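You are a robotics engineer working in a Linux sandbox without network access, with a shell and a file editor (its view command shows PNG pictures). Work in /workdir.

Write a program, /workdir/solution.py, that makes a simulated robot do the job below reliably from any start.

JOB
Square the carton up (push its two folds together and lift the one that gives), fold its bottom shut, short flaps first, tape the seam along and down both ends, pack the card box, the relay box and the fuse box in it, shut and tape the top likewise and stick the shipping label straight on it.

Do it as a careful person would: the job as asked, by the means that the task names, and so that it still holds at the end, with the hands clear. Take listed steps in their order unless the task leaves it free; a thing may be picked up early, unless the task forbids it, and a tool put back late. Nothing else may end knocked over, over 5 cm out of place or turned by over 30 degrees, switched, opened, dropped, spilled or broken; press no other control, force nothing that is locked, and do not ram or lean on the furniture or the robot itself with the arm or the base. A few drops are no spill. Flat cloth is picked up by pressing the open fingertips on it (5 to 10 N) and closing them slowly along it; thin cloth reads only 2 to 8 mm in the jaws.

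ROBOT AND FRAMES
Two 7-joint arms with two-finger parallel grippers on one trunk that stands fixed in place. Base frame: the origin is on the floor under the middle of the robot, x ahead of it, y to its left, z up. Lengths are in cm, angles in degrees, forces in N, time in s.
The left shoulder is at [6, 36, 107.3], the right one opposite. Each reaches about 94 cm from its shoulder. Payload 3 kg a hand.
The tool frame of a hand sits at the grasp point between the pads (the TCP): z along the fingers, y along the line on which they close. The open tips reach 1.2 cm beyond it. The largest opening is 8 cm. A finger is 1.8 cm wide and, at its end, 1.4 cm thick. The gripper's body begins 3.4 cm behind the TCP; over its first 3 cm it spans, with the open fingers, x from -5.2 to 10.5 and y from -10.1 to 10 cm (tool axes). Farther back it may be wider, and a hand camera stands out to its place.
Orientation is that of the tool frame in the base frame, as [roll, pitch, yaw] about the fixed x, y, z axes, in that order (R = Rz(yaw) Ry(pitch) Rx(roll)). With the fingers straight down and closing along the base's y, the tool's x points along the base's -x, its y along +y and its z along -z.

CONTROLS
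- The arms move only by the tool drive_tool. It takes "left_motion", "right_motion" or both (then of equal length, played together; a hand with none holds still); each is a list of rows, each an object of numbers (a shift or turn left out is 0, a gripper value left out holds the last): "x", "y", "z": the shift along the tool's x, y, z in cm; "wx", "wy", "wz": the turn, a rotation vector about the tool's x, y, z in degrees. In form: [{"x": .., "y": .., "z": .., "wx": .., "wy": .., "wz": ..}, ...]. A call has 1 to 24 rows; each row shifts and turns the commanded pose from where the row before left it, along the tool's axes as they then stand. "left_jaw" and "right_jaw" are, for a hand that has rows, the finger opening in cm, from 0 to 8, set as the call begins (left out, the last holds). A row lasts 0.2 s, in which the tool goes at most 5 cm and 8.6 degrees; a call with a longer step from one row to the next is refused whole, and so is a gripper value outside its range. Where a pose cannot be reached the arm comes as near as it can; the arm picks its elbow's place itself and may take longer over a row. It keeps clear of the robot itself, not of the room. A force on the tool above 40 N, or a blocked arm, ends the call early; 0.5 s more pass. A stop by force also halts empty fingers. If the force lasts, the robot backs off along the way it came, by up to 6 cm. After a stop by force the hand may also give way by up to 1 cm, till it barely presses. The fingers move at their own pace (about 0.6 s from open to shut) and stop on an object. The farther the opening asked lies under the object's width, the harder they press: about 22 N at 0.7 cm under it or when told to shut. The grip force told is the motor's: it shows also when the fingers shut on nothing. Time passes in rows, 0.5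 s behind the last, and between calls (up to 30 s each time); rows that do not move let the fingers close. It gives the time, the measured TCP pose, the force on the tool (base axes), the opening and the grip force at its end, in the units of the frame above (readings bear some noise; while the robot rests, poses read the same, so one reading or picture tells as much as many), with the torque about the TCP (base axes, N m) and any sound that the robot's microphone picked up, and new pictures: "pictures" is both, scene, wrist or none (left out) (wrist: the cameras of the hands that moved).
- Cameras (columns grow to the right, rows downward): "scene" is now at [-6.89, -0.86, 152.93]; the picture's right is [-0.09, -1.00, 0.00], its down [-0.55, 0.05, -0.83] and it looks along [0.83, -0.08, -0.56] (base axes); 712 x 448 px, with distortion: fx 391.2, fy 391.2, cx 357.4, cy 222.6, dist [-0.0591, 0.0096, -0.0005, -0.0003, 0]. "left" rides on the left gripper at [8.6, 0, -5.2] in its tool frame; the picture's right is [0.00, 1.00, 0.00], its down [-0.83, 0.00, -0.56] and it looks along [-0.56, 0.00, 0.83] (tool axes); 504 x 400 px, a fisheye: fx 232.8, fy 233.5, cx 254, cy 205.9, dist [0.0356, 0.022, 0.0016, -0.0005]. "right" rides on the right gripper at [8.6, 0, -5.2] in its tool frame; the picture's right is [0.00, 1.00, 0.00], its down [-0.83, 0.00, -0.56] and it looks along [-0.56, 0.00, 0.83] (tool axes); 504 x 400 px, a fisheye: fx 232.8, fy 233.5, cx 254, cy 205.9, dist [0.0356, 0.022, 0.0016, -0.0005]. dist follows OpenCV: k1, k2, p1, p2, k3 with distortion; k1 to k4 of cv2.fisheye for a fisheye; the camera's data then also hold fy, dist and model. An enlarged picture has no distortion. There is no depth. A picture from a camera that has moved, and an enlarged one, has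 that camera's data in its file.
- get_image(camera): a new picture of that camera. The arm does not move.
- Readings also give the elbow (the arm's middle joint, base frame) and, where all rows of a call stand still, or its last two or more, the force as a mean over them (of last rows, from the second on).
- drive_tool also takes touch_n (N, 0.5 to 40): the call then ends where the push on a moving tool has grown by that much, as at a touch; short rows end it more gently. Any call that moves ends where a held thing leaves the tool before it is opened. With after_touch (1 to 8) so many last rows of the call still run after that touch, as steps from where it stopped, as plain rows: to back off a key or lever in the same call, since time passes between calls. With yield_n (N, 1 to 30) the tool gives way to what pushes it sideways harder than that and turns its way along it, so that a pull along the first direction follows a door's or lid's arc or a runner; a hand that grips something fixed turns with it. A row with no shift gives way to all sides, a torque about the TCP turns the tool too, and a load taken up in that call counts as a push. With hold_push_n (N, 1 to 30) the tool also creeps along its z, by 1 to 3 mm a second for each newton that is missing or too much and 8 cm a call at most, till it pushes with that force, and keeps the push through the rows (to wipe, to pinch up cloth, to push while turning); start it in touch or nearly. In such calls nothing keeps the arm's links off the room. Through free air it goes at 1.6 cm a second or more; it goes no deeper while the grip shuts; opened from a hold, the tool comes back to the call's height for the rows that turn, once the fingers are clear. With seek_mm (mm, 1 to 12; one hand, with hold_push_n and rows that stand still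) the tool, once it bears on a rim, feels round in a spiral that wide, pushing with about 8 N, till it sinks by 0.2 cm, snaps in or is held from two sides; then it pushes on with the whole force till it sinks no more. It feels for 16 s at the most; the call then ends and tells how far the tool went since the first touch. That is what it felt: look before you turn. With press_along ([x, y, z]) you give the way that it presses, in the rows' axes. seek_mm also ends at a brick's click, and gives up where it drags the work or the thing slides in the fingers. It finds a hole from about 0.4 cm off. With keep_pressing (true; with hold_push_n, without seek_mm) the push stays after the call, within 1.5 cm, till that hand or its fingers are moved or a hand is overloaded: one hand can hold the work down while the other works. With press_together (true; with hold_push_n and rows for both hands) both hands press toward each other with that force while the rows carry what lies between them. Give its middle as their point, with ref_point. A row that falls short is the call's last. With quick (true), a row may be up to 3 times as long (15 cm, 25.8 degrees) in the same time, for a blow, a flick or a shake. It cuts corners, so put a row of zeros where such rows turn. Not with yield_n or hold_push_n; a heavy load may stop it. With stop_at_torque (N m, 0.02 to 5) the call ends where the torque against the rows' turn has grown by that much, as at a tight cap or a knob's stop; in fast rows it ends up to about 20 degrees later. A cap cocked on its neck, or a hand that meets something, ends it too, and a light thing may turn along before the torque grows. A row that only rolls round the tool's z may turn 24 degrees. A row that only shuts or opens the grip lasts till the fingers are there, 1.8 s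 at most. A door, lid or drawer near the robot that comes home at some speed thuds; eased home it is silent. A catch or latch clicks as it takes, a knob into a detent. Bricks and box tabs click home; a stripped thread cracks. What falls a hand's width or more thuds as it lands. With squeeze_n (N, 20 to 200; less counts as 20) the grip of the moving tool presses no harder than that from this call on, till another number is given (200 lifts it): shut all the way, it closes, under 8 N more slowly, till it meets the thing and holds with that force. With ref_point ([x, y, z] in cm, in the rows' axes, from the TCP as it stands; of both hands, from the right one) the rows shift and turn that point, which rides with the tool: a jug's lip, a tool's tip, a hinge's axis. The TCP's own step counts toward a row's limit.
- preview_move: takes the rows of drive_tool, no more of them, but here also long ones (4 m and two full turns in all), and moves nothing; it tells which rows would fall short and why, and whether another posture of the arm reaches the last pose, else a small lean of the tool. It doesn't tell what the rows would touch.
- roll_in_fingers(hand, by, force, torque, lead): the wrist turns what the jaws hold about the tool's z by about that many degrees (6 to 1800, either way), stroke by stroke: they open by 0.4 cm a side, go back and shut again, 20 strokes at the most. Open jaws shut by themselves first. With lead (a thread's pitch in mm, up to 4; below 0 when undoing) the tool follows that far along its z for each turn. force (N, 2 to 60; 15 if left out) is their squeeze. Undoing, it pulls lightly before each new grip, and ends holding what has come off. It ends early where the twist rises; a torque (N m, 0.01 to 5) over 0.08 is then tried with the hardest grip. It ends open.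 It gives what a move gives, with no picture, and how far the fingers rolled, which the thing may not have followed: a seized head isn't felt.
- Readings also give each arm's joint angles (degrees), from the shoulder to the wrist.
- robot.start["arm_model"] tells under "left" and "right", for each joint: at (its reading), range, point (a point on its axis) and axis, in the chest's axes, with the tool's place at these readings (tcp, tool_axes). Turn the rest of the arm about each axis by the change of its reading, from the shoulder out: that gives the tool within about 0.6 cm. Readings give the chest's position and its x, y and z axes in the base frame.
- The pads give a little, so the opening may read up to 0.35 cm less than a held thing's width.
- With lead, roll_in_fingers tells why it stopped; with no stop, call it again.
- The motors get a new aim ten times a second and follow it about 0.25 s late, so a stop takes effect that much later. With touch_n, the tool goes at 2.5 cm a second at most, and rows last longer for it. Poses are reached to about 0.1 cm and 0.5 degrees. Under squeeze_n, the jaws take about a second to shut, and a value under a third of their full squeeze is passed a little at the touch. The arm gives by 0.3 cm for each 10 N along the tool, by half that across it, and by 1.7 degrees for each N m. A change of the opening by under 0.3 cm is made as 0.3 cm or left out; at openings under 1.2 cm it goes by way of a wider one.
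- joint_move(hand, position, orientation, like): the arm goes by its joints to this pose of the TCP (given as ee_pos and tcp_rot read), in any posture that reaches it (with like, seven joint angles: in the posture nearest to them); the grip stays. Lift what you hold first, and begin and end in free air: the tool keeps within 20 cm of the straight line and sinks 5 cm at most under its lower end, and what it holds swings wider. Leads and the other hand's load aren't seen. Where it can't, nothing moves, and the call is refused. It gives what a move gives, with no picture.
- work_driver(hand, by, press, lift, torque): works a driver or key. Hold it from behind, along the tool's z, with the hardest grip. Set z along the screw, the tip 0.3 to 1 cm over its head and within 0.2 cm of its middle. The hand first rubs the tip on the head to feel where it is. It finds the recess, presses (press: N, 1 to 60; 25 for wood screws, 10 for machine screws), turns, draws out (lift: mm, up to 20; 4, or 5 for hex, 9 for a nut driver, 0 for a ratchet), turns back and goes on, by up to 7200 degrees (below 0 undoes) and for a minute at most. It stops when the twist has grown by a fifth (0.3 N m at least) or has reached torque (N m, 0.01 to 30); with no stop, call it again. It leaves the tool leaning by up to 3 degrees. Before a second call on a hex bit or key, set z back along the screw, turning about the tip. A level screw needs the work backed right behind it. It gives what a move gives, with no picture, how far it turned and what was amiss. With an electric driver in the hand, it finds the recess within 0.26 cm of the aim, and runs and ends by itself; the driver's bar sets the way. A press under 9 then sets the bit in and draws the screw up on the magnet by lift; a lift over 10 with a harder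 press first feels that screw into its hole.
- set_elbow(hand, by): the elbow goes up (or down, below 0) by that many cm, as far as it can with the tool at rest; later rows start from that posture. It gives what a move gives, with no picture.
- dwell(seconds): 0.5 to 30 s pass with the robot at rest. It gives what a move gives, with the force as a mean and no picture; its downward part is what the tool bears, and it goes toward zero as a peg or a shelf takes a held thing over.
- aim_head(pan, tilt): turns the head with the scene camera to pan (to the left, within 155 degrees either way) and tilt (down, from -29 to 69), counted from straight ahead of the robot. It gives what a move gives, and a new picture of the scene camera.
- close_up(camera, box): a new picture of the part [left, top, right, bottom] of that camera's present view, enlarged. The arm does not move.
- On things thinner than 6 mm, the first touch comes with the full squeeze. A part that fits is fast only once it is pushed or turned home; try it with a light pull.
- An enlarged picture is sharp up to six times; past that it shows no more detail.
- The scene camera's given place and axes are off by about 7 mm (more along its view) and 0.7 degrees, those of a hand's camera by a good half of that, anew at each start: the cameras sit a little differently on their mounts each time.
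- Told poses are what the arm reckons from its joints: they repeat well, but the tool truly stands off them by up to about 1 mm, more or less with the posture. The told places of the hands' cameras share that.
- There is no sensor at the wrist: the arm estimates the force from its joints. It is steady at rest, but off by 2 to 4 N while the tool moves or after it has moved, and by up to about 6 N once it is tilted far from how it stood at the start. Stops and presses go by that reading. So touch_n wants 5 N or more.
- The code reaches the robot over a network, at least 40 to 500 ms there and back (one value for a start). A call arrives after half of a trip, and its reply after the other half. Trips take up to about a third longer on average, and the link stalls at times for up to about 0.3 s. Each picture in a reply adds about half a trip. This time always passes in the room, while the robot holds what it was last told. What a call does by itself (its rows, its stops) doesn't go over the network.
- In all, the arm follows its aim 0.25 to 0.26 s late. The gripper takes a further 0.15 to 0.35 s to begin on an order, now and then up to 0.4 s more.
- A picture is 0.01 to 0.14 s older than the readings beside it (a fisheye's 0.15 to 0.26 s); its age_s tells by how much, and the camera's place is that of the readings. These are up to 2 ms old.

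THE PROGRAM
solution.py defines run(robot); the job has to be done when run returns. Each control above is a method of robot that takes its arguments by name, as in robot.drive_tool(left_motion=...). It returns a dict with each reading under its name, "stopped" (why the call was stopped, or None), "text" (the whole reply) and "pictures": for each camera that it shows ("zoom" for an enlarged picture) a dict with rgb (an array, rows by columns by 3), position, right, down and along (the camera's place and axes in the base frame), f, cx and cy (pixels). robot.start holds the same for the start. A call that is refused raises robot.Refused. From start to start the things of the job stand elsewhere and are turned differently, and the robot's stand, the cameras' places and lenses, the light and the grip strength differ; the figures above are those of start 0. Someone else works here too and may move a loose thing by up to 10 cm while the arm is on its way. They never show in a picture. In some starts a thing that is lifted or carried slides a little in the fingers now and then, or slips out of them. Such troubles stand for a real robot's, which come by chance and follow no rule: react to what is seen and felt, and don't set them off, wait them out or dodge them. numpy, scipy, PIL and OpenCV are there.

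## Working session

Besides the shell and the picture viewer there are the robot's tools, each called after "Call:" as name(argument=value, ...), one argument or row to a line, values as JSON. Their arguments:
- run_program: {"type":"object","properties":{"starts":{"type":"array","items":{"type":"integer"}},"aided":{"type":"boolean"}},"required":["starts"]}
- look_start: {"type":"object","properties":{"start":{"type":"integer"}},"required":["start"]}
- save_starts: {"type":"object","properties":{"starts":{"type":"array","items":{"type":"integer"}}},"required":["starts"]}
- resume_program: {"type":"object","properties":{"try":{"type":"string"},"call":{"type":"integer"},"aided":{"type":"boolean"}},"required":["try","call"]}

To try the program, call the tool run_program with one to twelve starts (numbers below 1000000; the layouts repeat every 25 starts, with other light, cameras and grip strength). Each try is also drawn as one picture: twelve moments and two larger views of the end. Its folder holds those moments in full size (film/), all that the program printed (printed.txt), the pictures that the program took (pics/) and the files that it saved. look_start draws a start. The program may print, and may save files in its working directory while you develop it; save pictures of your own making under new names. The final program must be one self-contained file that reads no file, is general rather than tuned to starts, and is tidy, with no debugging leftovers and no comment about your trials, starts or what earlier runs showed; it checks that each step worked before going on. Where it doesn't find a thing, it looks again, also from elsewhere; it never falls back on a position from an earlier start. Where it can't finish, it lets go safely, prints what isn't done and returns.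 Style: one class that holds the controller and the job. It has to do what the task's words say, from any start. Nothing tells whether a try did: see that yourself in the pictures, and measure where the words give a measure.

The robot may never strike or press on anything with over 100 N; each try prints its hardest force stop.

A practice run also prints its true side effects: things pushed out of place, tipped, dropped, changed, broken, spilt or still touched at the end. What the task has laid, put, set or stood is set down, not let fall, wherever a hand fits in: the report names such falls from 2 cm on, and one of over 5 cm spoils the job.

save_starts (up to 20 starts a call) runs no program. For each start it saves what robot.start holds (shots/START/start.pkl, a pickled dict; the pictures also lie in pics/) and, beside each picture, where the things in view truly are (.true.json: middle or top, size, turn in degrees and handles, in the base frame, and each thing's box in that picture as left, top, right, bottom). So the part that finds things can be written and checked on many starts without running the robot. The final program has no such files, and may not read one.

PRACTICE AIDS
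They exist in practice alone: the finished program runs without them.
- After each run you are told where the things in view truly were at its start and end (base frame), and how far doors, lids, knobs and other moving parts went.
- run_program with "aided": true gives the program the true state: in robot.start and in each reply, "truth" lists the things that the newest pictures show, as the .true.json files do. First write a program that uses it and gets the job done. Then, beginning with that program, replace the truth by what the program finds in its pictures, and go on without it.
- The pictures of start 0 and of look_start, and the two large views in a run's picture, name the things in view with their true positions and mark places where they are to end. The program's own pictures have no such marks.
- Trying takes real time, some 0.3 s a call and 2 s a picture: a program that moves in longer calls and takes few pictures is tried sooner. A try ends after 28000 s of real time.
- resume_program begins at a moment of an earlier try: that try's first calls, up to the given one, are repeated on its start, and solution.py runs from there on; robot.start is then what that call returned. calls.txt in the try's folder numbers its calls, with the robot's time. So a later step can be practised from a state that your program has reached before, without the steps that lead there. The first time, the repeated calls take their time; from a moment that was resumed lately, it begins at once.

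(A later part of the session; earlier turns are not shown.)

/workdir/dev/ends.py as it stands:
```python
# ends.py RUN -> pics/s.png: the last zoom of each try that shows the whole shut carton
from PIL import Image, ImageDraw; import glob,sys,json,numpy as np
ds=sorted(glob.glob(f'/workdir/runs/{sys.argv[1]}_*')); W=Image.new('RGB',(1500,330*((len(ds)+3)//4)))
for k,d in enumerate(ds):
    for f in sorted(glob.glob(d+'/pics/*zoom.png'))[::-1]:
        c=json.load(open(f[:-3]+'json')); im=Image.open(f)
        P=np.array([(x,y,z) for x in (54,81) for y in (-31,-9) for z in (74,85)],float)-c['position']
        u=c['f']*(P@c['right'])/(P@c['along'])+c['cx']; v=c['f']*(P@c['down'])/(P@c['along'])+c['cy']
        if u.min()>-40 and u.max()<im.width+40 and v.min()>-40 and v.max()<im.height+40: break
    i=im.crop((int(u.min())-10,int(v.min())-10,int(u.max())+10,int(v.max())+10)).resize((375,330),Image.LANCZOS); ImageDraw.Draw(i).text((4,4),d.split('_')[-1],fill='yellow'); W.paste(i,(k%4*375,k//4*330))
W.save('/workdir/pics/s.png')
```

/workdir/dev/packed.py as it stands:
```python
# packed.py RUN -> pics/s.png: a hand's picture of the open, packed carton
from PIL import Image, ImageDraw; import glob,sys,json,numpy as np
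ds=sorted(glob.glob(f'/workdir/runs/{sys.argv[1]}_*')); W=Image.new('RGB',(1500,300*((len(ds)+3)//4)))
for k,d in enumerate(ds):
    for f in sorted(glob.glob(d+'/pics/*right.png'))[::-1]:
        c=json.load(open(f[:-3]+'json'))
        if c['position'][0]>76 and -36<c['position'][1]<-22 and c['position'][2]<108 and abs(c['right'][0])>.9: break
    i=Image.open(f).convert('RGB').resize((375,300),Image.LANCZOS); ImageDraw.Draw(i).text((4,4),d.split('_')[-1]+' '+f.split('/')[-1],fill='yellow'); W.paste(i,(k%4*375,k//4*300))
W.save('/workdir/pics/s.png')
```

Call:
run_program(
  starts=[148,149,150,151,152,153,154,155,156,157,158,159],
)

```text
start 148: the program ran to its end; ended at 1102 s after 538 calls; force stops 0; side effects: none; picture: runs/145_start148/film.png
truly, at the start (base frame, cm): carton middle [72.5, -27.4, 74.2], turned -86.0 degrees; card box middle [73.7, -8.7, 75.8], turned 0.0 degrees; carton inside top [68.1, -27.7, 82.8], turned -86.0 degrees; relay box middle [72.1, 1.7, 75.4], turned -1.0 degrees; fuse box middle [75.7, 18.2, 75.6], turned -156.0 degrees; shipping label middle [88.0, -3.7, 81.5], turned -72.0 degrees; carton front bottom flap middle [63.2, -28.0, 74.2], turned to 0.0 degrees (shut 90.0, open 0.0); carton left bottom flap middle [63.3, -24.5, 74.9], turned to 0.0 degrees (shut 90.0, open 0.0); carton back bottom flap middle [64.3, -44.9, 75.2], turned to 0.0 degrees (shut 90.0, open 0.0); label feeder middle [90.5, -2.9, 77.7], turned -72.0 degrees; carton left wall middle [72.3, -23.9, 74.9], turned to 2.0 degrees (shut 90.0, open 0.0)
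truly, at the end (base frame, cm): carton middle [71.3, -11.6, 79.2], turned -11.0 degrees; shipping label middle [70.3, -15.8, 84.5], turned -101.0 degrees
truly, parts that move: carton front bottom flap turns from 90 (shut) to 0 (open) degrees: 0 at the start, 0 to 90.3 on the way, 90 at the end; carton left bottom flap turns from 90 (shut) to 0 (open) degrees: 0 at the start, 0 to 147.3 on the way, 89.7 at the end; carton back bottom flap turns from 90 (shut) to 0 (open) degrees: 0 at the start, -0.2 to 90.3 on the way, 90 at the end; carton left wall turns from 90 (shut) to 0 (open) degrees: 2 at the start, 2 to 133.8 on the way, 90.6 at the end; carton back wall turns from 90 (shut) to 0 (open) degrees: 178 at the start, 46.2 to 178 on the way, 89.4 at the end; carton back top flap turns from 90 (shut) to 0 (open) degrees: 0 at the start, -91 to 90.3 on the way, 89.9 at the end; carton front top flap turns from 90 (shut) to 0 (open) degrees: 0 at the start, -90.3 to 90.3 on the way, 90.2 at the end; carton left top flap turns from 90 (shut) to 0 (open) degrees: 0 at the start, -1.6 to 125.9 on the way, 89.9 at the end
The job is done.

start 149: the program ran to its end; ended at 883 s after 506 calls; force stops 0; side effects: none; picture: runs/145_start149/film.png
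truly, at the start (base frame, cm): carton middle [75.1, -15.8, 74.2], turned -105.0 degrees; card box middle [70.6, 7.2, 75.8], turned 88.0 degrees; carton inside top [70.8, -14.7, 82.8], turned -105.0 degrees; relay box middle [73.9, 23.4, 75.4], turned -90.0 degrees; fuse box middle [61.6, 9.1, 75.6], turned 106.0 degrees; shipping label middle [88.4, 10.7, 81.5], turned -101.0 degrees; carton back bottom flap middle [61.7, -29.9, 75.2], turned to 0.0 degrees (shut 90.0, open 0.0); carton right bottom flap middle [61.2, -33.4, 74.5], turned to -0.0 degrees (shut 90.0, open 0.0); carton back wall middle [70.8, -32.3, 75.2], turned to 178.0 degrees (shut 90.0, open 0.0); carton front bottom flap middle [66.0, -13.4, 74.2], turned to 0.0 degrees (shut 90.0, open 0.0); carton left bottom flap middle [67.3, -10.1, 74.9], turned to 0.0 degrees (shut 90.0, open 0.0); carton back top flap middle [79.9, -34.6, 75.2], turned to 0.0 degrees (shut 90.0, open 0.0); carton left wall middle [76.0, -12.4, 74.9], turned to 2.0 degrees (shut 90.0, open 0.0); label feeder middle [90.9, 10.1, 77.7], turned -101.0 degrees
truly, at the end (base frame, cm): carton middle [68.9, -11.4, 79.2], turned -6.0 degrees; shipping label middle [68.8, -15.9, 84.5], turned -96.0 degrees
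truly, parts that move: carton back bottom flap turns from 90 (shut) to 0 (open) degrees: 0 at the start, 0 to 90.3 on the way, 90 at the end; carton right bottom flap turns from 90 (shut) to 0 (open) degrees: -0 at the start, -0 to 148.7 on the way, 89.7 at the end; carton back wall turns from 90 (shut) to 0 (open) degrees: 178 at the start, 46.1 to 178 on the way, 90.1 at the end; carton front bottom flap turns from 90 (shut) to 0 (open) degrees: 0 at the start, 0 to 90.3 on the way, 90 at the end; carton left bottom flap turns from 90 (shut) to 0 (open) degrees: 0 at the start, 0 to 146.7 on the way, 89.7 at the end; carton back top flap turns from 90 (shut) to 0 (open) degrees: 0 at the start, -90.7 to 90.1 on the way, 89.8 at the end; carton left wall turns from 90 (shut) to 0 (open) degrees: 2 at the start, 2 to 133.9 on the way, 89.9 at the end; carton front top flap turns from 90 (shut) to 0 (open) degrees: 0 at the start, -90.6 to 90.3 on the way, 90.2 at the end
The job is done.

start 150: the program ran to its end; ended at 1054 s after 572 calls; force stops 0; side effects: none; picture: runs/145_start150/film.png
truly, at the start (base frame, cm): carton middle [76.4, -18.3, 74.2], turned -99.0 degrees; card box middle [64.8, 27.5, 75.8], turned 29.0 degrees; carton inside top [72.0, -17.6, 82.8], turned -99.0 degrees; relay box middle [69.8, 1.3, 75.4], turned -180.0 degrees; fuse box middle [68.4, 10.9, 75.6], turned 76.0 degrees; shipping label middle [84.0, 4.9, 81.5], turned -79.0 degrees; carton front bottom flap middle [67.1, -16.8, 74.2], turned to 0.0 degrees (shut 90.0, open 0.0); carton left bottom flap middle [68.1, -13.3, 74.9], turned to 0.0 degrees (shut 90.0, open 0.0); carton back bottom flap middle [64.4, -33.5, 75.2], turned to 0.0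 degrees (shut 90.0, open 0.0); carton right bottom flap middle [64.2, -37.0, 74.5], turned to -0.0 degrees (shut 90.0, open 0.0); carton left wall middle [77.0, -14.8, 74.9], turned to 2.0 degrees (shut 90.0, open 0.0); carton back wall middle [73.6, -35.0, 75.2], turned to 178.0 degrees (shut 90.0, open 0.0); label feeder middle [86.5, 5.4, 77.7], turned -79.0 degrees; carton left top flap middle [85.8, -16.3, 74.9], turned to 0.0 degrees (shut 90.0, open 0.0); carton front top flap middle [85.7, -19.8, 74.2], turned to 0.0 degrees (shut 90.0, open 0.0); carton back top flap middle [82.9, -36.6, 75.2], turned to 0.0 degrees (shut 90.0, open 0.0)
truly, at the end (base frame, cm): carton middle [69.2, -11.4, 79.2], turned -8.0 degrees; carton inside top [68.1, -20.0, 74.8], turned -8.0 degrees; shipping label middle [68.4, -15.5, 84.5], turned -98.0 degrees
truly, parts that move: carton front bottom flap turns from 90 (shut) to 0 (open) degrees: 0 at the start, 0 to 90.3 on the way, 90 at the end; carton left bottom flap turns from 90 (shut) to 0 (open) degrees: 0 at the start, -0.1 to 147.8 on the way, 89.7 at the end; carton back bottom flap turns from 90 (shut) to 0 (open) degrees: 0 at the start, -0.2 to 90.3 on the way, 90 at the end; carton right bottom flap turns from 90 (shut) to 0 (open) degrees: -0 at the start, -0 to 150.5 on the way, 89.7 at the end; carton left wall turns from 90 (shut) to 0 (open) degrees: 2 at the start, 2 to 133.8 on the way, 90 at the end; carton back wall turns from 90 (shut) to 0 (open) degrees: 178 at the start, 46.2 to 178 on the way, 90 at the end; carton left top flap turns from 90 (shut) to 0 (open) degrees: 0 at the start, 0 to 126.8 on the way, 89.9 at the end; carton front top flap turns from 90 (shut) to 0 (open) degrees: 0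 at the start, -90.7 to 90.3 on the way, 90.2 at the end
The job is done.

start 151: the program ran to its end; ended at 1044 s after 590 calls; force stops 0; side effects: none; picture: runs/145_start151/film.png
truly, at the start (base frame, cm): carton middle [73.8, -23.5, 74.2], turned -90.0 degrees; card box middle [71.0, -4.4, 75.8], turned -173.0 degrees; carton inside top [69.3, -23.5, 82.8], turned -90.0 degrees; relay box middle [79.2, 15.0, 75.4], turned -67.0 degrees; fuse box middle [68.6, 14.2, 75.6], turned 149.0 degrees; shipping label middle [86.8, 1.0, 81.5], turned -90.0 degrees; carton front bottom flap middle [64.4, -23.5, 74.2], turned to 0.0 degrees (shut 90.0, open 0.0); carton left bottom flap middle [64.8, -20.0, 74.9], turned to 0.0 degrees (shut 90.0, open 0.0); carton back bottom flap middle [64.4, -40.5, 75.2], turned to 0.0 degrees (shut 90.0, open 0.0); carton right bottom flap middle [64.8, -44.0, 74.5], turned to -0.0 degrees (shut 90.0, open 0.0); carton left wall middle [73.8, -20.0, 74.9], turned to 2.0 degrees (shut 90.0, open 0.0); carton back wall middle [73.8, -40.5, 75.2], turned to 178.0 degrees (shut 90.0, open 0.0); carton left top flap middle [82.8, -20.0, 74.9], turned to 0.0 degrees (shut 90.0, open 0.0); carton front top flap middle [83.2, -23.5, 74.2], turned to 0.0 degrees (shut 90.0, open 0.0); label feeder middle [89.4, 1.0, 77.7], turned -90.0 degrees; carton back top flap middle [83.2, -40.5, 75.2], turned to 0.0 degrees (shut 90.0, open 0.0)
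truly, at the end (base frame, cm): carton middle [68.6, -10.7, 79.2], turned -5.0 degrees; carton inside top [67.8, -19.4, 74.8], turned -5.0 degrees; shipping label middle [68.2, -15.0, 84.5], turned -97.0 degrees
truly, parts that move: carton front bottom flap turns from 90 (shut) to 0 (open) degrees: 0 at the start, 0 to 90.3 on the way, 90 at the end; carton left bottom flap turns from 90 (shut) to 0 (open) degrees: 0 at the start, 0 to 147 on the way, 89.7 at the end; carton back bottom flap turns from 90 (shut) to 0 (open) degrees: 0 at the start, 0 to 90.3 on the way, 90 at the end; carton right bottom flap turns from 90 (shut) to 0 (open) degrees: -0 at the start, -0 to 149.3 on the way, 89.7 at the end; carton left wall turns from 90 (shut) to 0 (open) degrees: 2 at the start, 2 to 134.5 on the way, 87.9 at the end; carton back wall turns from 90 (shut) to 0 (open) degrees: 178 at the start, 45.5 to 178 on the way, 92.1 at the end; carton left top flap turns from 90 (shut) to 0 (open) degrees: 0 at the start, 0 to 125.7 on the way, 89.9 at the end; carton front top flap turns from 90 (shut) to 0 (open) degrees: 0 at the start, -90.6 to 90.3 on the way, 90.2 at the end
Trouble: stopped in row 11 (right hand): the held thing left the tool; the commanded pose is now the measured one
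The job is done.

start 152: the program ran to its end; ended at 1038 s after 537 calls; force stops 0; side effects: none; picture: runs/145_start152/film.png
truly, at the start (base frame, cm): carton middle [75.2, -18.3, 74.2], turned -106.0 degrees; card box middle [67.1, 0.8, 75.8], turned 3.0 degrees; carton inside top [70.9, -17.1, 82.8], turned -106.0 degrees; relay box middle [67.3, 8.5, 75.4], turned -4.0 degrees; fuse box middle [72.5, 20.1, 75.6], turned -163.0 degrees; shipping label middle [86.3, 7.1, 81.5], turned -77.0 degrees; carton back bottom flap middle [61.4, -32.0, 75.2], turned to 0.0 degrees (shut 90.0, open 0.0); carton right bottom flap middle [60.8, -35.5, 74.5], turned to -0.0 degrees (shut 90.0, open 0.0); carton back wall middle [70.4, -34.6, 75.2], turned to 178.0 degrees (shut 90.0, open 0.0); carton front bottom flap middle [66.2, -15.7, 74.2], turned to 0.0 degrees (shut 90.0, open 0.0); carton left bottom flap middle [67.5, -12.4, 74.9], turned to 0.0 degrees (shut 90.0, open 0.0); carton back top flap middle [79.4, -37.3, 75.2], turned to 0.0 degrees (shut 90.0, open 0.0); carton left wall middle [76.2, -15.0, 74.9], turned to 2.0 degrees (shut 90.0, open 0.0); label feeder middle [88.9, 7.7, 77.7], turned -77.0 degrees; carton front top flap middle [84.2, -21.0, 74.2], turned to 0.0 degrees (shut 90.0, open 0.0)
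truly, at the end (base frame, cm): carton middle [68.8, -11.6, 79.2], turned -7.0 degrees; shipping label middle [68.9, -16.0, 84.5], turned -98.0 degrees
truly, parts that move: carton back bottom flap turns from 90 (shut) to 0 (open) degrees: 0 at the start, -0.2 to 90.3 on the way, 90 at the end; carton right bottom flap turns from 90 (shut) to 0 (open) degrees: -0 at the start, -0 to 149.3 on the way, 89.7 at the end; carton back wall turns from 90 (shut) to 0 (open) degrees: 178 at the start, 46.8 to 178 on the way, 92.2 at the end; carton front bottom flap turns from 90 (shut) to 0 (open) degrees: 0 at the start, 0 to 90.3 on the way, 90 at the end; carton left bottom flap turns from 90 (shut) to 0 (open) degrees: 0 at the start, 0 to 147.5 on the way, 89.7 at the end; carton back top flap turns from 90 (shut) to 0 (open) degrees: 0 at the start, -90.7 to 90.3 on the way, 90 at the end; carton left wall turns from 90 (shut) to 0 (open) degrees: 2 at the start, 2 to 133.2 on the way, 87.8 at the end; carton front top flap turns from 90 (shut) to 0 (open) degrees: 0 at the start, -90.9 to 90.3 on the way, 90.2 at the end
The job is done.

start 153: the program ran to its end; ended at 883 s after 511 calls; force stops 0; side effects: none; picture: runs/145_start153/film.png
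truly, at the start (base frame, cm): carton middle [73.8, -18.5, 74.2], turned -90.0 degrees; card box middle [68.3, 0.0, 75.8], turned 4.0 degrees; carton inside top [69.3, -18.5, 82.8], turned -90.0 degrees; relay box middle [67.3, 8.5, 75.4], turned -4.0 degrees; fuse box middle [59.5, 19.2, 75.6], turned 5.0 degrees; shipping label middle [86.8, 6.0, 81.5], turned -90.0 degrees; carton back bottom flap middle [64.4, -35.5, 75.2], turned to 0.0 degrees (shut 90.0, open 0.0); carton front bottom flap middle [64.4, -18.5, 74.2], turned to 0.0 degrees (shut 90.0, open 0.0); carton right bottom flap middle [64.8, -39.0, 74.5], turned to -0.0 degrees (shut 90.0, open 0.0); carton left bottom flap middle [64.8, -15.0, 74.9], turned to 0.0 degrees (shut 90.0, open 0.0); carton back wall middle [73.8, -35.5, 75.2], turned to 178.0 degrees (shut 90.0, open 0.0); carton left wall middle [73.8, -15.0, 74.9], turned to 2.0 degrees (shut 90.0, open 0.0); label feeder middle [89.4, 6.0, 77.7], turned -90.0 degrees; carton back top flap middle [83.2, -35.5, 75.2], turned to 0.0 degrees (shut 90.0, open 0.0); carton front top flap middle [83.2, -18.5, 74.2], turned to 0.0 degrees (shut 90.0, open 0.0); carton left top flap middle [82.8, -15.0, 74.9], turned to 0.0 degrees (shut 90.0, open 0.0)
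truly, at the end (base frame, cm): carton middle [68.6, -11.5, 79.2], turned -7.0 degrees; carton inside top [67.6, -20.1, 74.8], turned -7.0 degrees; shipping label middle [68.8, -16.0, 84.5], turned -97.0 degrees
truly, parts that move: carton back bottom flap turns from 90 (shut) to 0 (open) degrees: 0 at the start, -0.3 to 90.3 on the way, 90 at the end; carton front bottom flap turns from 90 (shut) to 0 (open) degrees: 0 at the start, 0 to 90.3 on the way, 90 at the end; carton right bottom flap turns from 90 (shut) to 0 (open) degrees: -0 at the start, -0 to 148.5 on the way, 89.7 at the end; carton left bottom flap turns from 90 (shut) to 0 (open) degrees: 0 at the start, 0 to 146.7 on the way, 89.7 at the end; carton back wall turns from 90 (shut) to 0 (open) degrees: 178 at the start, 45.9 to 178 on the way, 92.2 at the end; carton left wall turns from 90 (shut) to 0 (open) degrees: 2 at the start, 2 to 134.1 on the way, 87.8 at the end; carton back top flap turns from 90 (shut) to 0 (open) degrees: 0 at the start, -90.7 to 90.3 on the way, 90 at the end; carton front top flap turns from 90 (shut) to 0 (open) degrees: 0 at the start, -91.4 to 90.3 on the way, 90.2 at the end
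The job is done.

start 154: the program ran to its end; ended at 1078 s after 520 calls; force stops 0; side effects: none; picture: runs/145_start154/film.png
truly, at the start (base frame, cm): carton middle [69.7, -19.7, 74.2], turned -75.0 degrees; card box middle [68.2, -1.7, 75.8], turned -2.0 degrees; carton inside top [65.4, -20.9, 82.8], turned -75.0 degrees; relay box middle [70.2, 13.7, 75.4], turned -9.0 degrees; fuse box middle [69.3, 24.4, 75.6], turned -81.0 degrees; shipping label middle [89.8, 4.4, 81.5], turned -118.0 degrees; carton front bottom flap middle [60.7, -22.2, 74.2], turned to 0.0 degrees (shut 90.0, open 0.0); carton left bottom flap middle [60.1, -18.7, 74.9], turned to 0.0 degrees (shut 90.0, open 0.0); carton back bottom flap middle [65.2, -38.6, 75.2], turned to 0.0 degrees (shut 90.0, open 0.0); carton left wall middle [68.8, -16.3, 74.9], turned to 2.0 degrees (shut 90.0, open 0.0); carton back wall middle [74.2, -36.1, 75.2], turned to 178.0 degrees (shut 90.0, open 0.0); carton left top flap middle [77.4, -14.0, 74.9], turned to 0.0 degrees (shut 90.0, open 0.0); carton front top flap middle [78.7, -17.2, 74.2], turned to 0.0 degrees (shut 90.0, open 0.0); carton back top flap middle [83.3, -33.6, 75.2], turned to 0.0 degrees (shut 90.0, open 0.0); label feeder middle [92.1, 3.2, 77.7], turned -118.0 degrees
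truly, at the end (base frame, cm): carton middle [68.4, -10.7, 79.2], turned -5.0 degrees; carton inside top [67.7, -19.4, 74.8], turned -5.0 degrees; shipping label middle [68.5, -15.2, 84.5], turned -95.0 degrees
truly, parts that move: carton front bottom flap turns from 90 (shut) to 0 (open) degrees: 0 at the start, 0 to 90.3 on the way, 90 at the end; carton left bottom flap turns from 90 (shut) to 0 (open) degrees: 0 at the start, 0 to 147.6 on the way, 89.7 at the end; carton back bottom flap turns from 90 (shut) to 0 (open) degrees: 0 at the start, 0 to 90.3 on the way, 90 at the end; carton left wall turns from 90 (shut) to 0 (open) degrees: 2 at the start, 2 to 134.2 on the way, 87.8 at the end; carton back wall turns from 90 (shut) to 0 (open) degrees: 178 at the start, 45.8 to 178 on the way, 92.2 at the end; carton left top flap turns from 90 (shut) to 0 (open) degrees: 0 at the start, -0.3 to 127 on the way, 89.9 at the end; carton front top flap turns from 90 (shut) to 0 (open) degrees: 0 at the start, -91.3 to 90.3 on the way, 90.2 at the end; carton back top flap turns from 90 (shut) to 0 (open) degrees: 0 at the start, -91.1 to 90.3 on the way, 89.9 at the end
The job is done.

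start 155: the program ran to its end; ended at 906 s after 530 calls; force stops 0; side effects: none; picture: runs/145_start155/film.png
truly, at the start (base frame, cm): carton middle [72.4, -13.6, 74.2], turned -107.0 degrees; card box middle [66.8, 21.1, 75.8], turned -10.0 degrees; carton inside top [68.2, -12.3, 82.8], turned -107.0 degrees; relay box middle [70.0, 12.1, 75.4], turned 1.0 degrees; fuse box middle [92.4, 18.1, 75.6], turned -4.0 degrees; shipping label middle [89.2, 6.0, 81.5], turned -98.0 degrees; carton back bottom flap middle [58.5, -27.1, 75.2], turned to 0.0 degrees (shut 90.0, open 0.0); carton right bottom flap middle [57.9, -30.6, 74.5], turned to -0.0 degrees (shut 90.0, open 0.0); carton front bottom flap middle [63.4, -10.9, 74.2], turned to 0.0 degrees (shut 90.0, open 0.0); carton back wall middle [67.5, -29.9, 75.2], turned to 178.0 degrees (shut 90.0, open 0.0); carton left bottom flap middle [64.8, -7.6, 74.9], turned to 0.0 degrees (shut 90.0, open 0.0); carton left wall middle [73.4, -10.2, 74.9], turned to 2.0 degrees (shut 90.0, open 0.0); carton back top flap middle [76.5, -32.6, 75.2], turned to 0.0 degrees (shut 90.0, open 0.0); carton front top flap middle [81.4, -16.3, 74.2], turned to 0.0 degrees (shut 90.0, open 0.0); carton left top flap middle [82.1, -12.8, 74.9], turned to 0.0 degrees (shut 90.0, open 0.0)
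truly, at the end (base frame, cm): carton middle [69.4, -10.7, 79.2], turned -5.0 degrees; carton inside top [68.7, -19.4, 74.8], turned -5.0 degrees; shipping label middle [69.3, -15.1, 84.5], turned -95.0 degrees
truly, parts that move: carton back bottom flap turns from 90 (shut) to 0 (open) degrees: 0 at the start, -0.1 to 90.3 on the way, 90 at the end; carton right bottom flap turns from 90 (shut) to 0 (open) degrees: -0 at the start, -0 to 148.7 on the way, 89.8 at the end; carton front bottom flap turns from 90 (shut) to 0 (open) degrees: 0 at the start, 0 to 90.3 on the way, 90 at the end; carton back wall turns from 90 (shut) to 0 (open) degrees: 178 at the start, 46.5 to 178 on the way, 89.5 at the end; carton left bottom flap turns from 90 (shut) to 0 (open) degrees: 0 at the start, 0 to 147.6 on the way, 89.7 at the end; carton left wall turns from 90 (shut) to 0 (open) degrees: 2 at the start, 2 to 133.5 on the way, 90.5 at the end; carton back top flap turns from 90 (shut) to 0 (open) degrees: 0 at the start, -91.2 to 90.2 on the way, 89.9 at the end; carton front top flap turns from 90 (shut) to 0 (open) degrees: 0 at the start, -90.1 to 90.2 on the way, 90.1 at the end
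The job is done.

start 156: the program ran to its end; ended at 1020 s after 549 calls; force stops 0; side effects: none; picture: runs/145_start156/film.png
truly, at the start (base frame, cm): carton middle [66.1, -23.3, 74.2], turned -87.0 degrees; card box middle [70.3, -0.7, 75.8], turned 2.0 degrees; carton inside top [61.6, -23.5, 82.8], turned -87.0 degrees; relay box middle [67.5, 24.6, 75.4], turned -122.0 degrees; fuse box middle [62.8, 9.2, 75.6], turned -171.0 degrees; shipping label middle [88.3, 2.1, 81.5], turned -55.0 degrees; carton left bottom flap middle [56.9, -20.3, 74.9], turned to 0.0 degrees (shut 90.0, open 0.0); carton front bottom flap middle [56.7, -23.8, 74.2], turned to 0.0 degrees (shut 90.0, open 0.0); carton left wall middle [65.9, -19.8, 74.9], turned to 2.0 degrees (shut 90.0, open 0.0); carton back bottom flap middle [57.7, -40.7, 75.2], turned to 0.0 degrees (shut 90.0, open 0.0); carton right bottom flap middle [58.3, -44.2, 74.5], turned to -0.0 degrees (shut 90.0, open 0.0); carton back wall middle [67.0, -40.2, 75.2], turned to 178.0 degrees (shut 90.0, open 0.0); carton left top flap middle [74.9, -19.3, 74.9], turned to 0.0 degrees (shut 90.0, open 0.0); carton front top flap middle [75.5, -22.7, 74.2], turned to 0.0 degrees (shut 90.0, open 0.0); carton back top flap middle [76.4, -39.7, 75.2], turned to 0.0 degrees (shut 90.0, open 0.0)
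truly, at the end (base frame, cm): carton middle [69.1, -11.3, 79.2], turned -7.0 degrees; shipping label middle [68.5, -15.7, 84.5], turned -97.0 degrees
truly, parts that move: carton left bottom flap turns from 90 (shut) to 0 (open) degrees: 0 at the start, 0 to 148.5 on the way, 89.7 at the end; carton front bottom flap turns from 90 (shut) to 0 (open) degrees: 0 at the start, 0 to 90.3 on the way, 90 at the end; carton left wall turns from 90 (shut) to 0 (open) degrees: 2 at the start, 2 to 134 on the way, 91.9 at the end; carton back bottom flap turns from 90 (shut) to 0 (open) degrees: 0 at the start, 0 to 90.3 on the way, 90 at the end; carton right bottom flap turns from 90 (shut) to 0 (open) degrees: -0 at the start, -0 to 149.7 on the way, 89.7 at the end; carton back wall turns from 90 (shut) to 0 (open) degrees: 178 at the start, 46 to 178 on the way, 88.1 at the end; carton left top flap turns from 90 (shut) to 0 (open) degrees: 0 at the start, -1.4 to 128.4 on the way, 89.9 at the end; carton front top flap turns from 90 (shut) to 0 (open) degrees: 0 at the start, -91 to 90.3 on the way, 90.2 at the end
Trouble: stopped in row 4 (right hand): the held thing left the tool; the commanded pose is now the measured one
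The job is done.

start 157: the program ran to its end; ended at 973 s after 534 calls; force stops 0; side effects: none; picture: runs/145_start157/film.png
truly, at the start (base frame, cm): carton middle [72.5, -16.7, 74.2], turned -73.0 degrees; card box middle [65.2, 4.4, 75.8], turned 12.0 degrees; carton inside top [68.2, -18.0, 82.8], turned -73.0 degrees; relay box middle [74.1, 13.3, 75.4], turned 2.0 degrees; fuse box middle [74.3, 27.4, 75.6], turned 69.0 degrees; shipping label middle [85.8, 13.7, 81.5], turned -101.0 degrees; carton left bottom flap middle [62.8, -16.0, 74.9], turned to 0.0 degrees (shut 90.0, open 0.0); carton front bottom flap middle [63.5, -19.4, 74.2], turned to 0.0 degrees (shut 90.0, open 0.0); carton back bottom flap middle [68.4, -35.7, 75.2], turned to 0.0 degrees (shut 90.0, open 0.0); carton left wall middle [71.5, -13.4, 74.9], turned to 2.0 degrees (shut 90.0, open 0.0); carton back wall middle [77.4, -33.0, 75.2], turned to 178.0 degrees (shut 90.0, open 0.0); label feeder middle [88.3, 13.2, 77.7], turned -101.0 degrees; carton left top flap middle [80.1, -10.8, 74.9], turned to 0.0 degrees (shut 90.0, open 0.0)
truly, at the end (base frame, cm): carton middle [69.0, -11.4, 79.2], turned -8.0 degrees; shipping label middle [69.1, -15.8, 84.5], turned -98.0 degrees
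truly, parts that move: carton left bottom flap turns from 90 (shut) to 0 (open) degrees: 0 at the start, 0 to 149.3 on the way, 89.7 at the end; carton front bottom flap turns from 90 (shut) to 0 (open) degrees: 0 at the start, 0 to 90.3 on the way, 90 at the end; carton back bottom flap turns from 90 (shut) to 0 (open) degrees: 0 at the start, -0.3 to 90.3 on the way, 90 at the end; carton left wall turns from 90 (shut) to 0 (open) degrees: 2 at the start, 2 to 133.7 on the way, 87.9 at the end; carton back wall turns from 90 (shut) to 0 (open) degrees: 178 at the start, 46.3 to 178 on the way, 92.1 at the end; carton left top flap turns from 90 (shut) to 0 (open) degrees: 0 at the start, -1.5 to 128.4 on the way, 89.9 at the end; carton back top flap turns from 90 (shut) to 0 (open) degrees: 0 at the start, -91.6 to 90.3 on the way, 90 at the end; carton front top flap turns from 90 (shut) to 0 (open) degrees: 0 at the start, -91.3 to 90.3 on the way, 90.2 at the end
Trouble: stopped in row 4 (left hand): the held thing left the tool; the commanded pose is now the measured one
The job is done.

start 158: the program ran to its end; ended at 1128 s after 571 calls; force stops 1, the hardest at 40 N; side effects: none; picture: runs/145_start158/film.png
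truly, at the start (base frame, cm): carton middle [73.1, -32.5, 74.2], turned -78.0 degrees; card box middle [66.6, 8.6, 75.8], turned -179.0 degrees; carton inside top [68.7, -33.5, 82.8], turned -78.0 degrees; relay box middle [62.1, -2.2, 75.4], turned 4.0 degrees; fuse box middle [81.5, 12.0, 75.6], turned 134.0 degrees; shipping label middle [86.8, -3.4, 81.5], turned -98.0 degrees; carton back bottom flap middle [67.5, -51.1, 75.2], turned to 0.0 degrees (shut 90.0, open 0.0); carton front bottom flap middle [63.9, -34.5, 74.2], turned to 0.0 degrees (shut 90.0, open 0.0); carton left bottom flap middle [63.5, -31.0, 74.9], turned to 0.0 degrees (shut 90.0, open 0.0); carton right bottom flap middle [68.6, -54.5, 74.5], turned to -0.0 degrees (shut 90.0, open 0.0); carton back wall middle [76.7, -49.1, 75.2], turned to 178.0 degrees (shut 90.0, open 0.0); carton left wall middle [72.3, -29.1, 74.9], turned to 2.0 degrees (shut 90.0, open 0.0); carton back top flap middle [85.8, -47.1, 75.2], turned to 0.0 degrees (shut 90.0, open 0.0); carton front top flap middle [82.2, -30.5, 74.2], turned to 0.0 degrees (shut 90.0, open 0.0); carton left top flap middle [81.1, -27.2, 74.9], turned to 0.0 degrees (shut 90.0, open 0.0)
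truly, at the end (base frame, cm): carton middle [69.4, -11.3, 79.2], turned -7.0 degrees; shipping label middle [69.1, -15.7, 84.5], turned -97.0 degrees
truly, parts that move: carton back bottom flap turns from 90 (shut) to 0 (open) degrees: 0 at the start, -0.4 to 90.3 on the way, 90 at the end; carton front bottom flap turns from 90 (shut) to 0 (open) degrees: 0 at the start, -0.5 to 90.3 on the way, 90 at the end; carton left bottom flap turns from 90 (shut) to 0 (open) degrees: 0 at the start, 0 to 147.5 on the way, 89.7 at the end; carton right bottom flap turns from 90 (shut) to 0 (open) degrees: -0 at the start, -0.5 to 149.1 on the way, 89.8 at the end; carton back wall turns from 90 (shut) to 0 (open) degrees: 178 at the start, 46.1 to 178 on the way, 90.9 at the end; carton left wall turns from 90 (shut) to 0 (open) degrees: 2 at the start, 2 to 133.9 on the way, 89.1 at the end; carton back top flap turns from 90 (shut) to 0 (open) degrees: 0 at the start, -91.4 to 90.3 on the way, 89.9 at the end; carton front top flap turns from 90 (shut) to 0 (open) degrees: 0 at the start, -90.5 to 90.3 on the way, 90.1 at the end
Trouble: stopped in row 20 (left hand): the force on the tool passed its limit at 40 N (the readings are from after the stop); the commanded pose is now the measured one
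Trouble: stopped in row 4 (right hand): the held thing left the tool; the commanded pose is now the measured one
Trouble: stopped in row 4 (right hand): the held thing left the tool; the commanded pose is now the measured one
Trouble: stopped in row 4 (right hand): the held thing left the tool; the commanded pose is now the measured one
The job is done.

start 159: the program ran to its end; ended at 1125 s after 570 calls; force stops 0; side effects: none; picture: runs/145_start159/film.png
truly, at the start (base frame, cm): carton middle [73.8, -28.5, 74.2], turned -90.0 degrees; card box middle [77.2, -8.1, 75.8], turned 92.0 degrees; carton inside top [69.3, -28.5, 82.8], turned -90.0 degrees; relay box middle [82.1, 9.9, 75.4], turned -93.0 degrees; fuse box middle [64.1, 5.9, 75.6], turned -100.0 degrees; shipping label middle [86.8, -4.0, 81.5], turned -90.0 degrees; carton front bottom flap middle [64.4, -28.5, 74.2], turned to 0.0 degrees (shut 90.0, open 0.0); carton left bottom flap middle [64.8, -25.0, 74.9], turned to 0.0 degrees (shut 90.0, open 0.0); carton back bottom flap middle [64.4, -45.5, 75.2], turned to 0.0 degrees (shut 90.0, open 0.0); carton right bottom flap middle [64.8, -49.0, 74.5], turned to -0.0 degrees (shut 90.0, open 0.0); carton left wall middle [73.8, -25.0, 74.9], turned to 2.0 degrees (shut 90.0, open 0.0); carton back wall middle [73.8, -45.5, 75.2], turned to 178.0 degrees (shut 90.0, open 0.0)
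truly, at the end (base frame, cm): carton middle [68.9, -11.4, 79.2], turned -7.0 degrees; shipping label middle [68.3, -15.6, 84.5], turned -98.0 degrees
truly, parts that move: carton front bottom flap turns from 90 (shut) to 0 (open) degrees: 0 at the start, 0 to 90.3 on the way, 90 at the end; carton left bottom flap turns from 90 (shut) to 0 (open) degrees: 0 at the start, 0 to 149.4 on the way, 89.7 at the end; carton back bottom flap turns from 90 (shut) to 0 (open) degrees: 0 at the start, -0.1 to 90.3 on the way, 90 at the end; carton right bottom flap turns from 90 (shut) to 0 (open) degrees: -0 at the start, -0 to 149.1 on the way, 89.8 at the end; carton left wall turns from 90 (shut) to 0 (open) degrees: 2 at the start, 2 to 133.4 on the way, 88.4 at the end; carton back wall turns from 90 (shut) to 0 (open) degrees: 178 at the start, 46.6 to 178 on the way, 91.6 at the end; carton back top flap turns from 90 (shut) to 0 (open) degrees: 0 at the start, -90.8 to 90.3 on the way, 90 at the end; carton front top flap turns from 90 (shut) to 0 (open) degrees: 0 at the start, -90.5 to 90.3 on the way, 90.2 at the end
The job is done.
```

```bash
cd /workdir && cmp solution.py runs/143_start143/solution.py && echo same; ls runs | tail -30; python3 dev/ends.py 145; ls -la pics/s.png
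```

```text
same
138_start8
139_start16
140_start16
141_start16
142_start12
143_start136
143_start137
143_start138
143_start139
143_start140
143_start141
143_start142
143_start143
143_start144
143_start145
143_start146
143_start147
144_start143
145_start148
145_start149
145_start150
145_start151
145_start152
145_start153
145_start154
145_start155
145_start156
145_start157
145_start158
145_start159
-rw-r--r-- 1 agent agent 1830544 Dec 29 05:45 pics/s.png
```

View /workdir/pics/s.png

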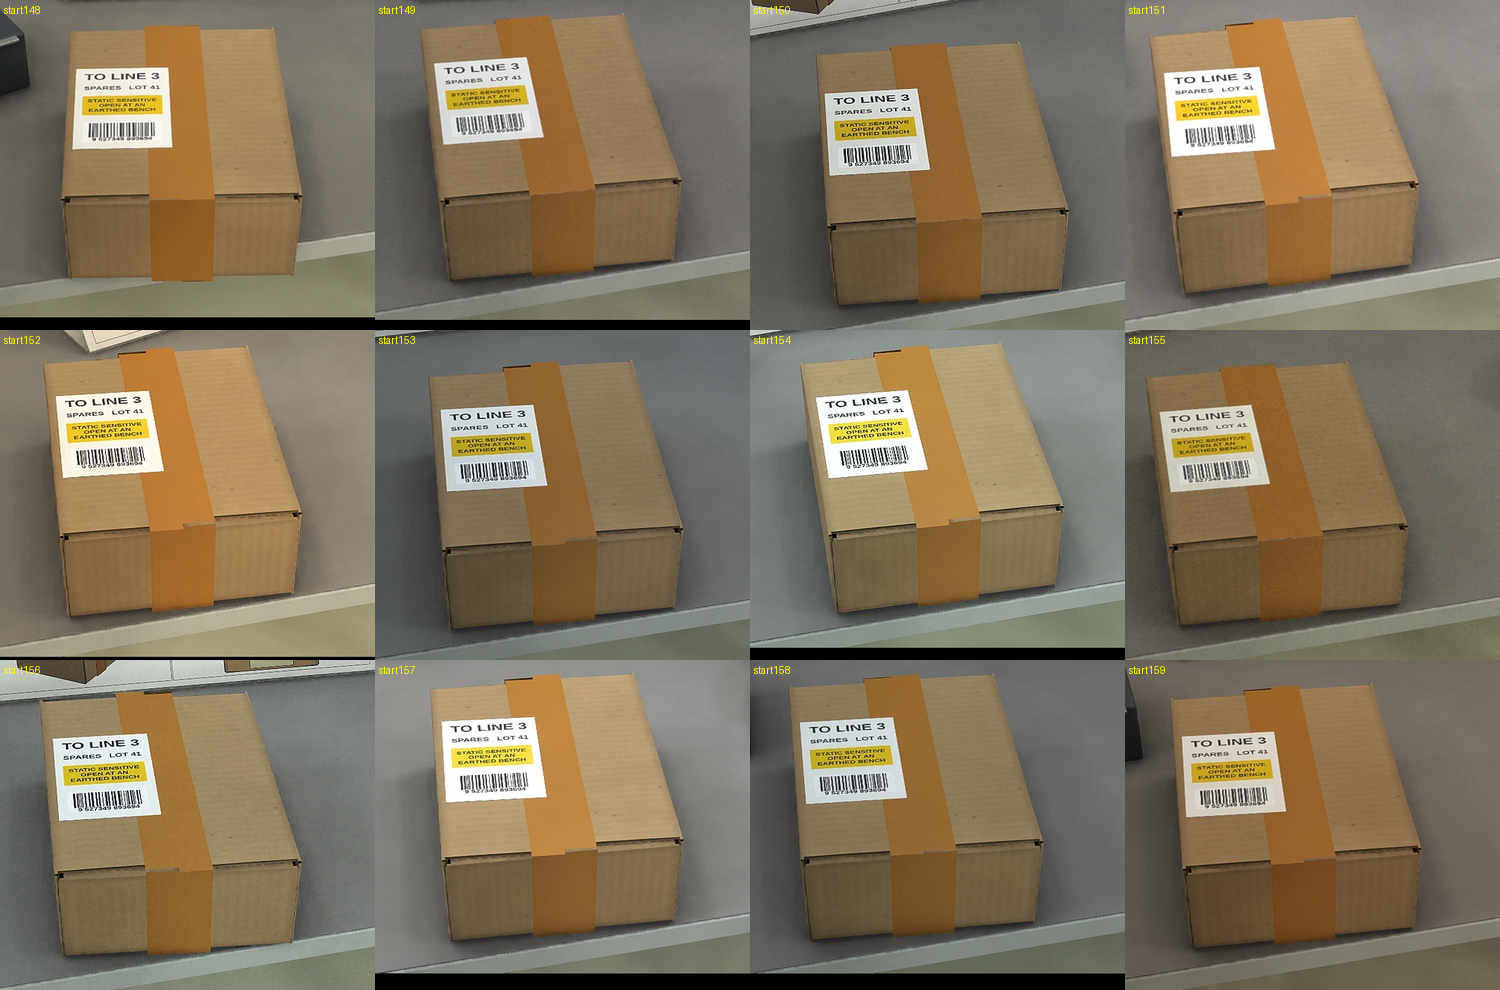

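```bash
cd /workdir && python3 dev/packed.py 145; for s in 151 156 157 158; do echo == $s; cat runs/145_start$s/printed.txt | head -40; done; ls runs/145_start158
```

```text
== 151
Trouble: stopped in row 11 (right hand): the held thing left the tool; the commanded pose is now the measured one
The job is done.
== 156
Trouble: stopped in row 4 (right hand): the held thing left the tool; the commanded pose is now the measured one
The job is done.
== 157
Trouble: stopped in row 4 (left hand): the held thing left the tool; the commanded pose is now the measured one
The job is done.
== 158
Trouble: stopped in row 20 (left hand): the force on the tool passed its limit at 40 N (the readings are from after the stop); the commanded pose is now the measured one
Trouble: stopped in row 4 (right hand): the held thing left the tool; the commanded pose is now the measured one
Trouble: stopped in row 4 (right hand): the held thing left the tool; the commanded pose is now the measured one
Trouble: stopped in row 4 (right hand): the held thing left the tool; the commanded pose is now the measured one
The job is done.
calls.txt
film
film.png
pics
printed.txt
solution.py
```

View /workdir/pics/s.png

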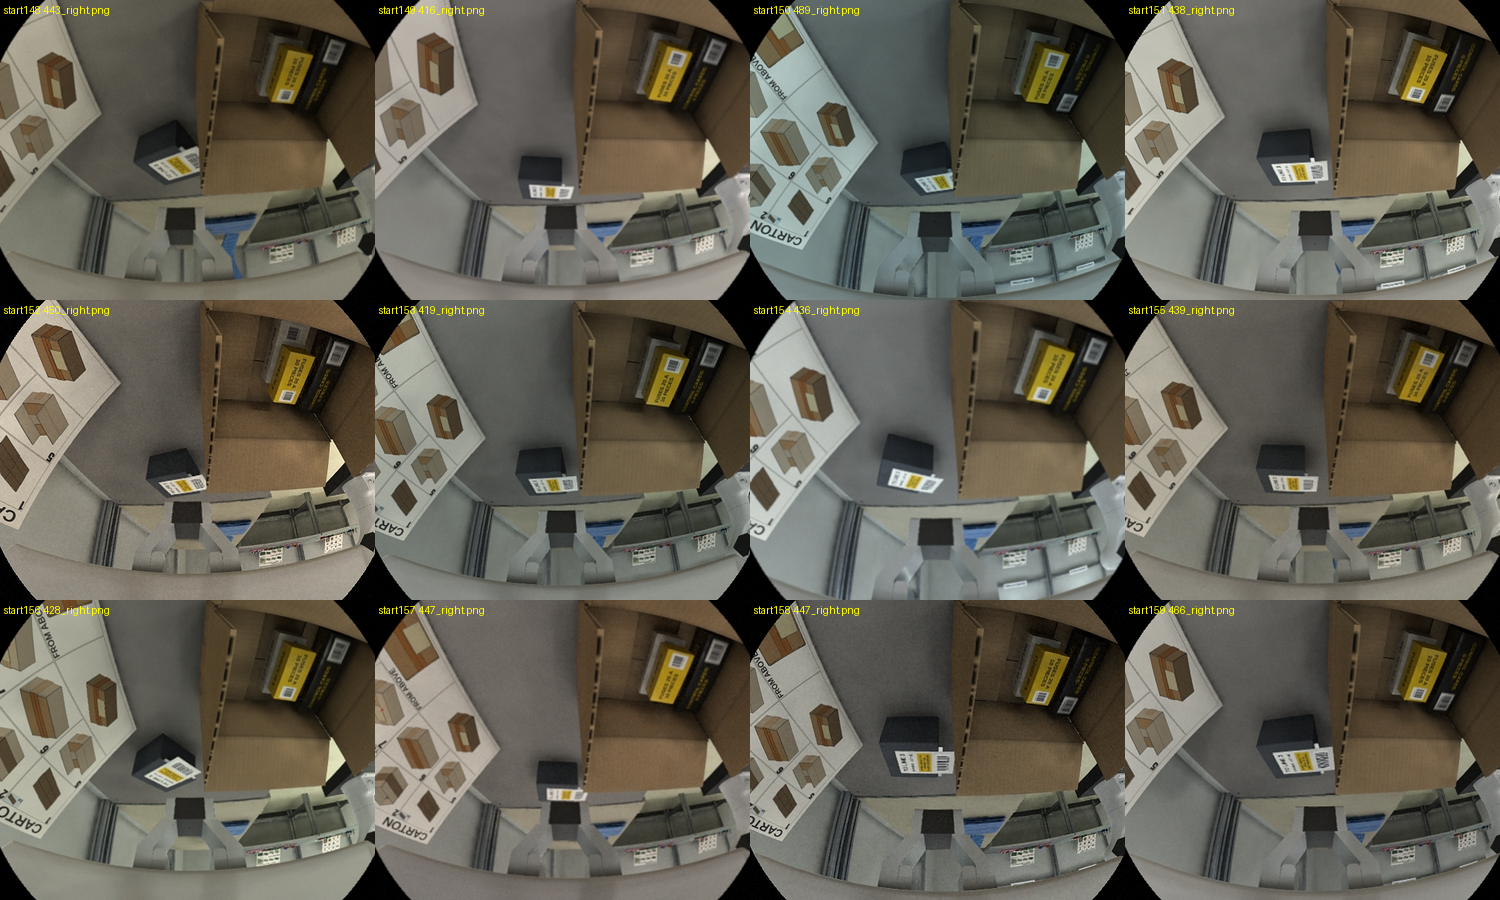

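```bash
cd /workdir && head -c 600 runs/145_start158/calls.txt; echo; wc -l runs/145_start158/calls.txt; grep -n -i -E "stopped|limit|left the" runs/145_start158/calls.txt | cut -c1-260 | grep -v -i "touch" | head -20
```

```text
1 1.1 s joint_move
2 2.9 s joint_move
3 4.3 s aim_head
4 6.5 s joint_move
5 7.7 s dwell
6 8.0 s get_image
7 11.1 s joint_move
8 12.3 s dwell
9 12.6 s get_image
10 15.5 s joint_move
11 16.7 s dwell
12 17.0 s get_image
13 21.1 s joint_move
14 24.0 s joint_move
15 25.3 s dwell
16 25.6 s get_image
17 28.8 s joint_move
18 30.0 s dwell
19 30.3 s get_image
20 33.3 s joint_move
21 34.6 s dwell
22 34.8 s get_image
23 38.7 s joint_move
24 39.5 s close_up
25 40.0 s close_up
26 40.5 s close_up
27 41.1 s close_up
28 41.9 s close_up
29 42.7 s close_up
30 48.3 s joint_move
31 50.3 s drive_tool
32 51.5 s dwel
571 runs/145_start158/calls.txt
```

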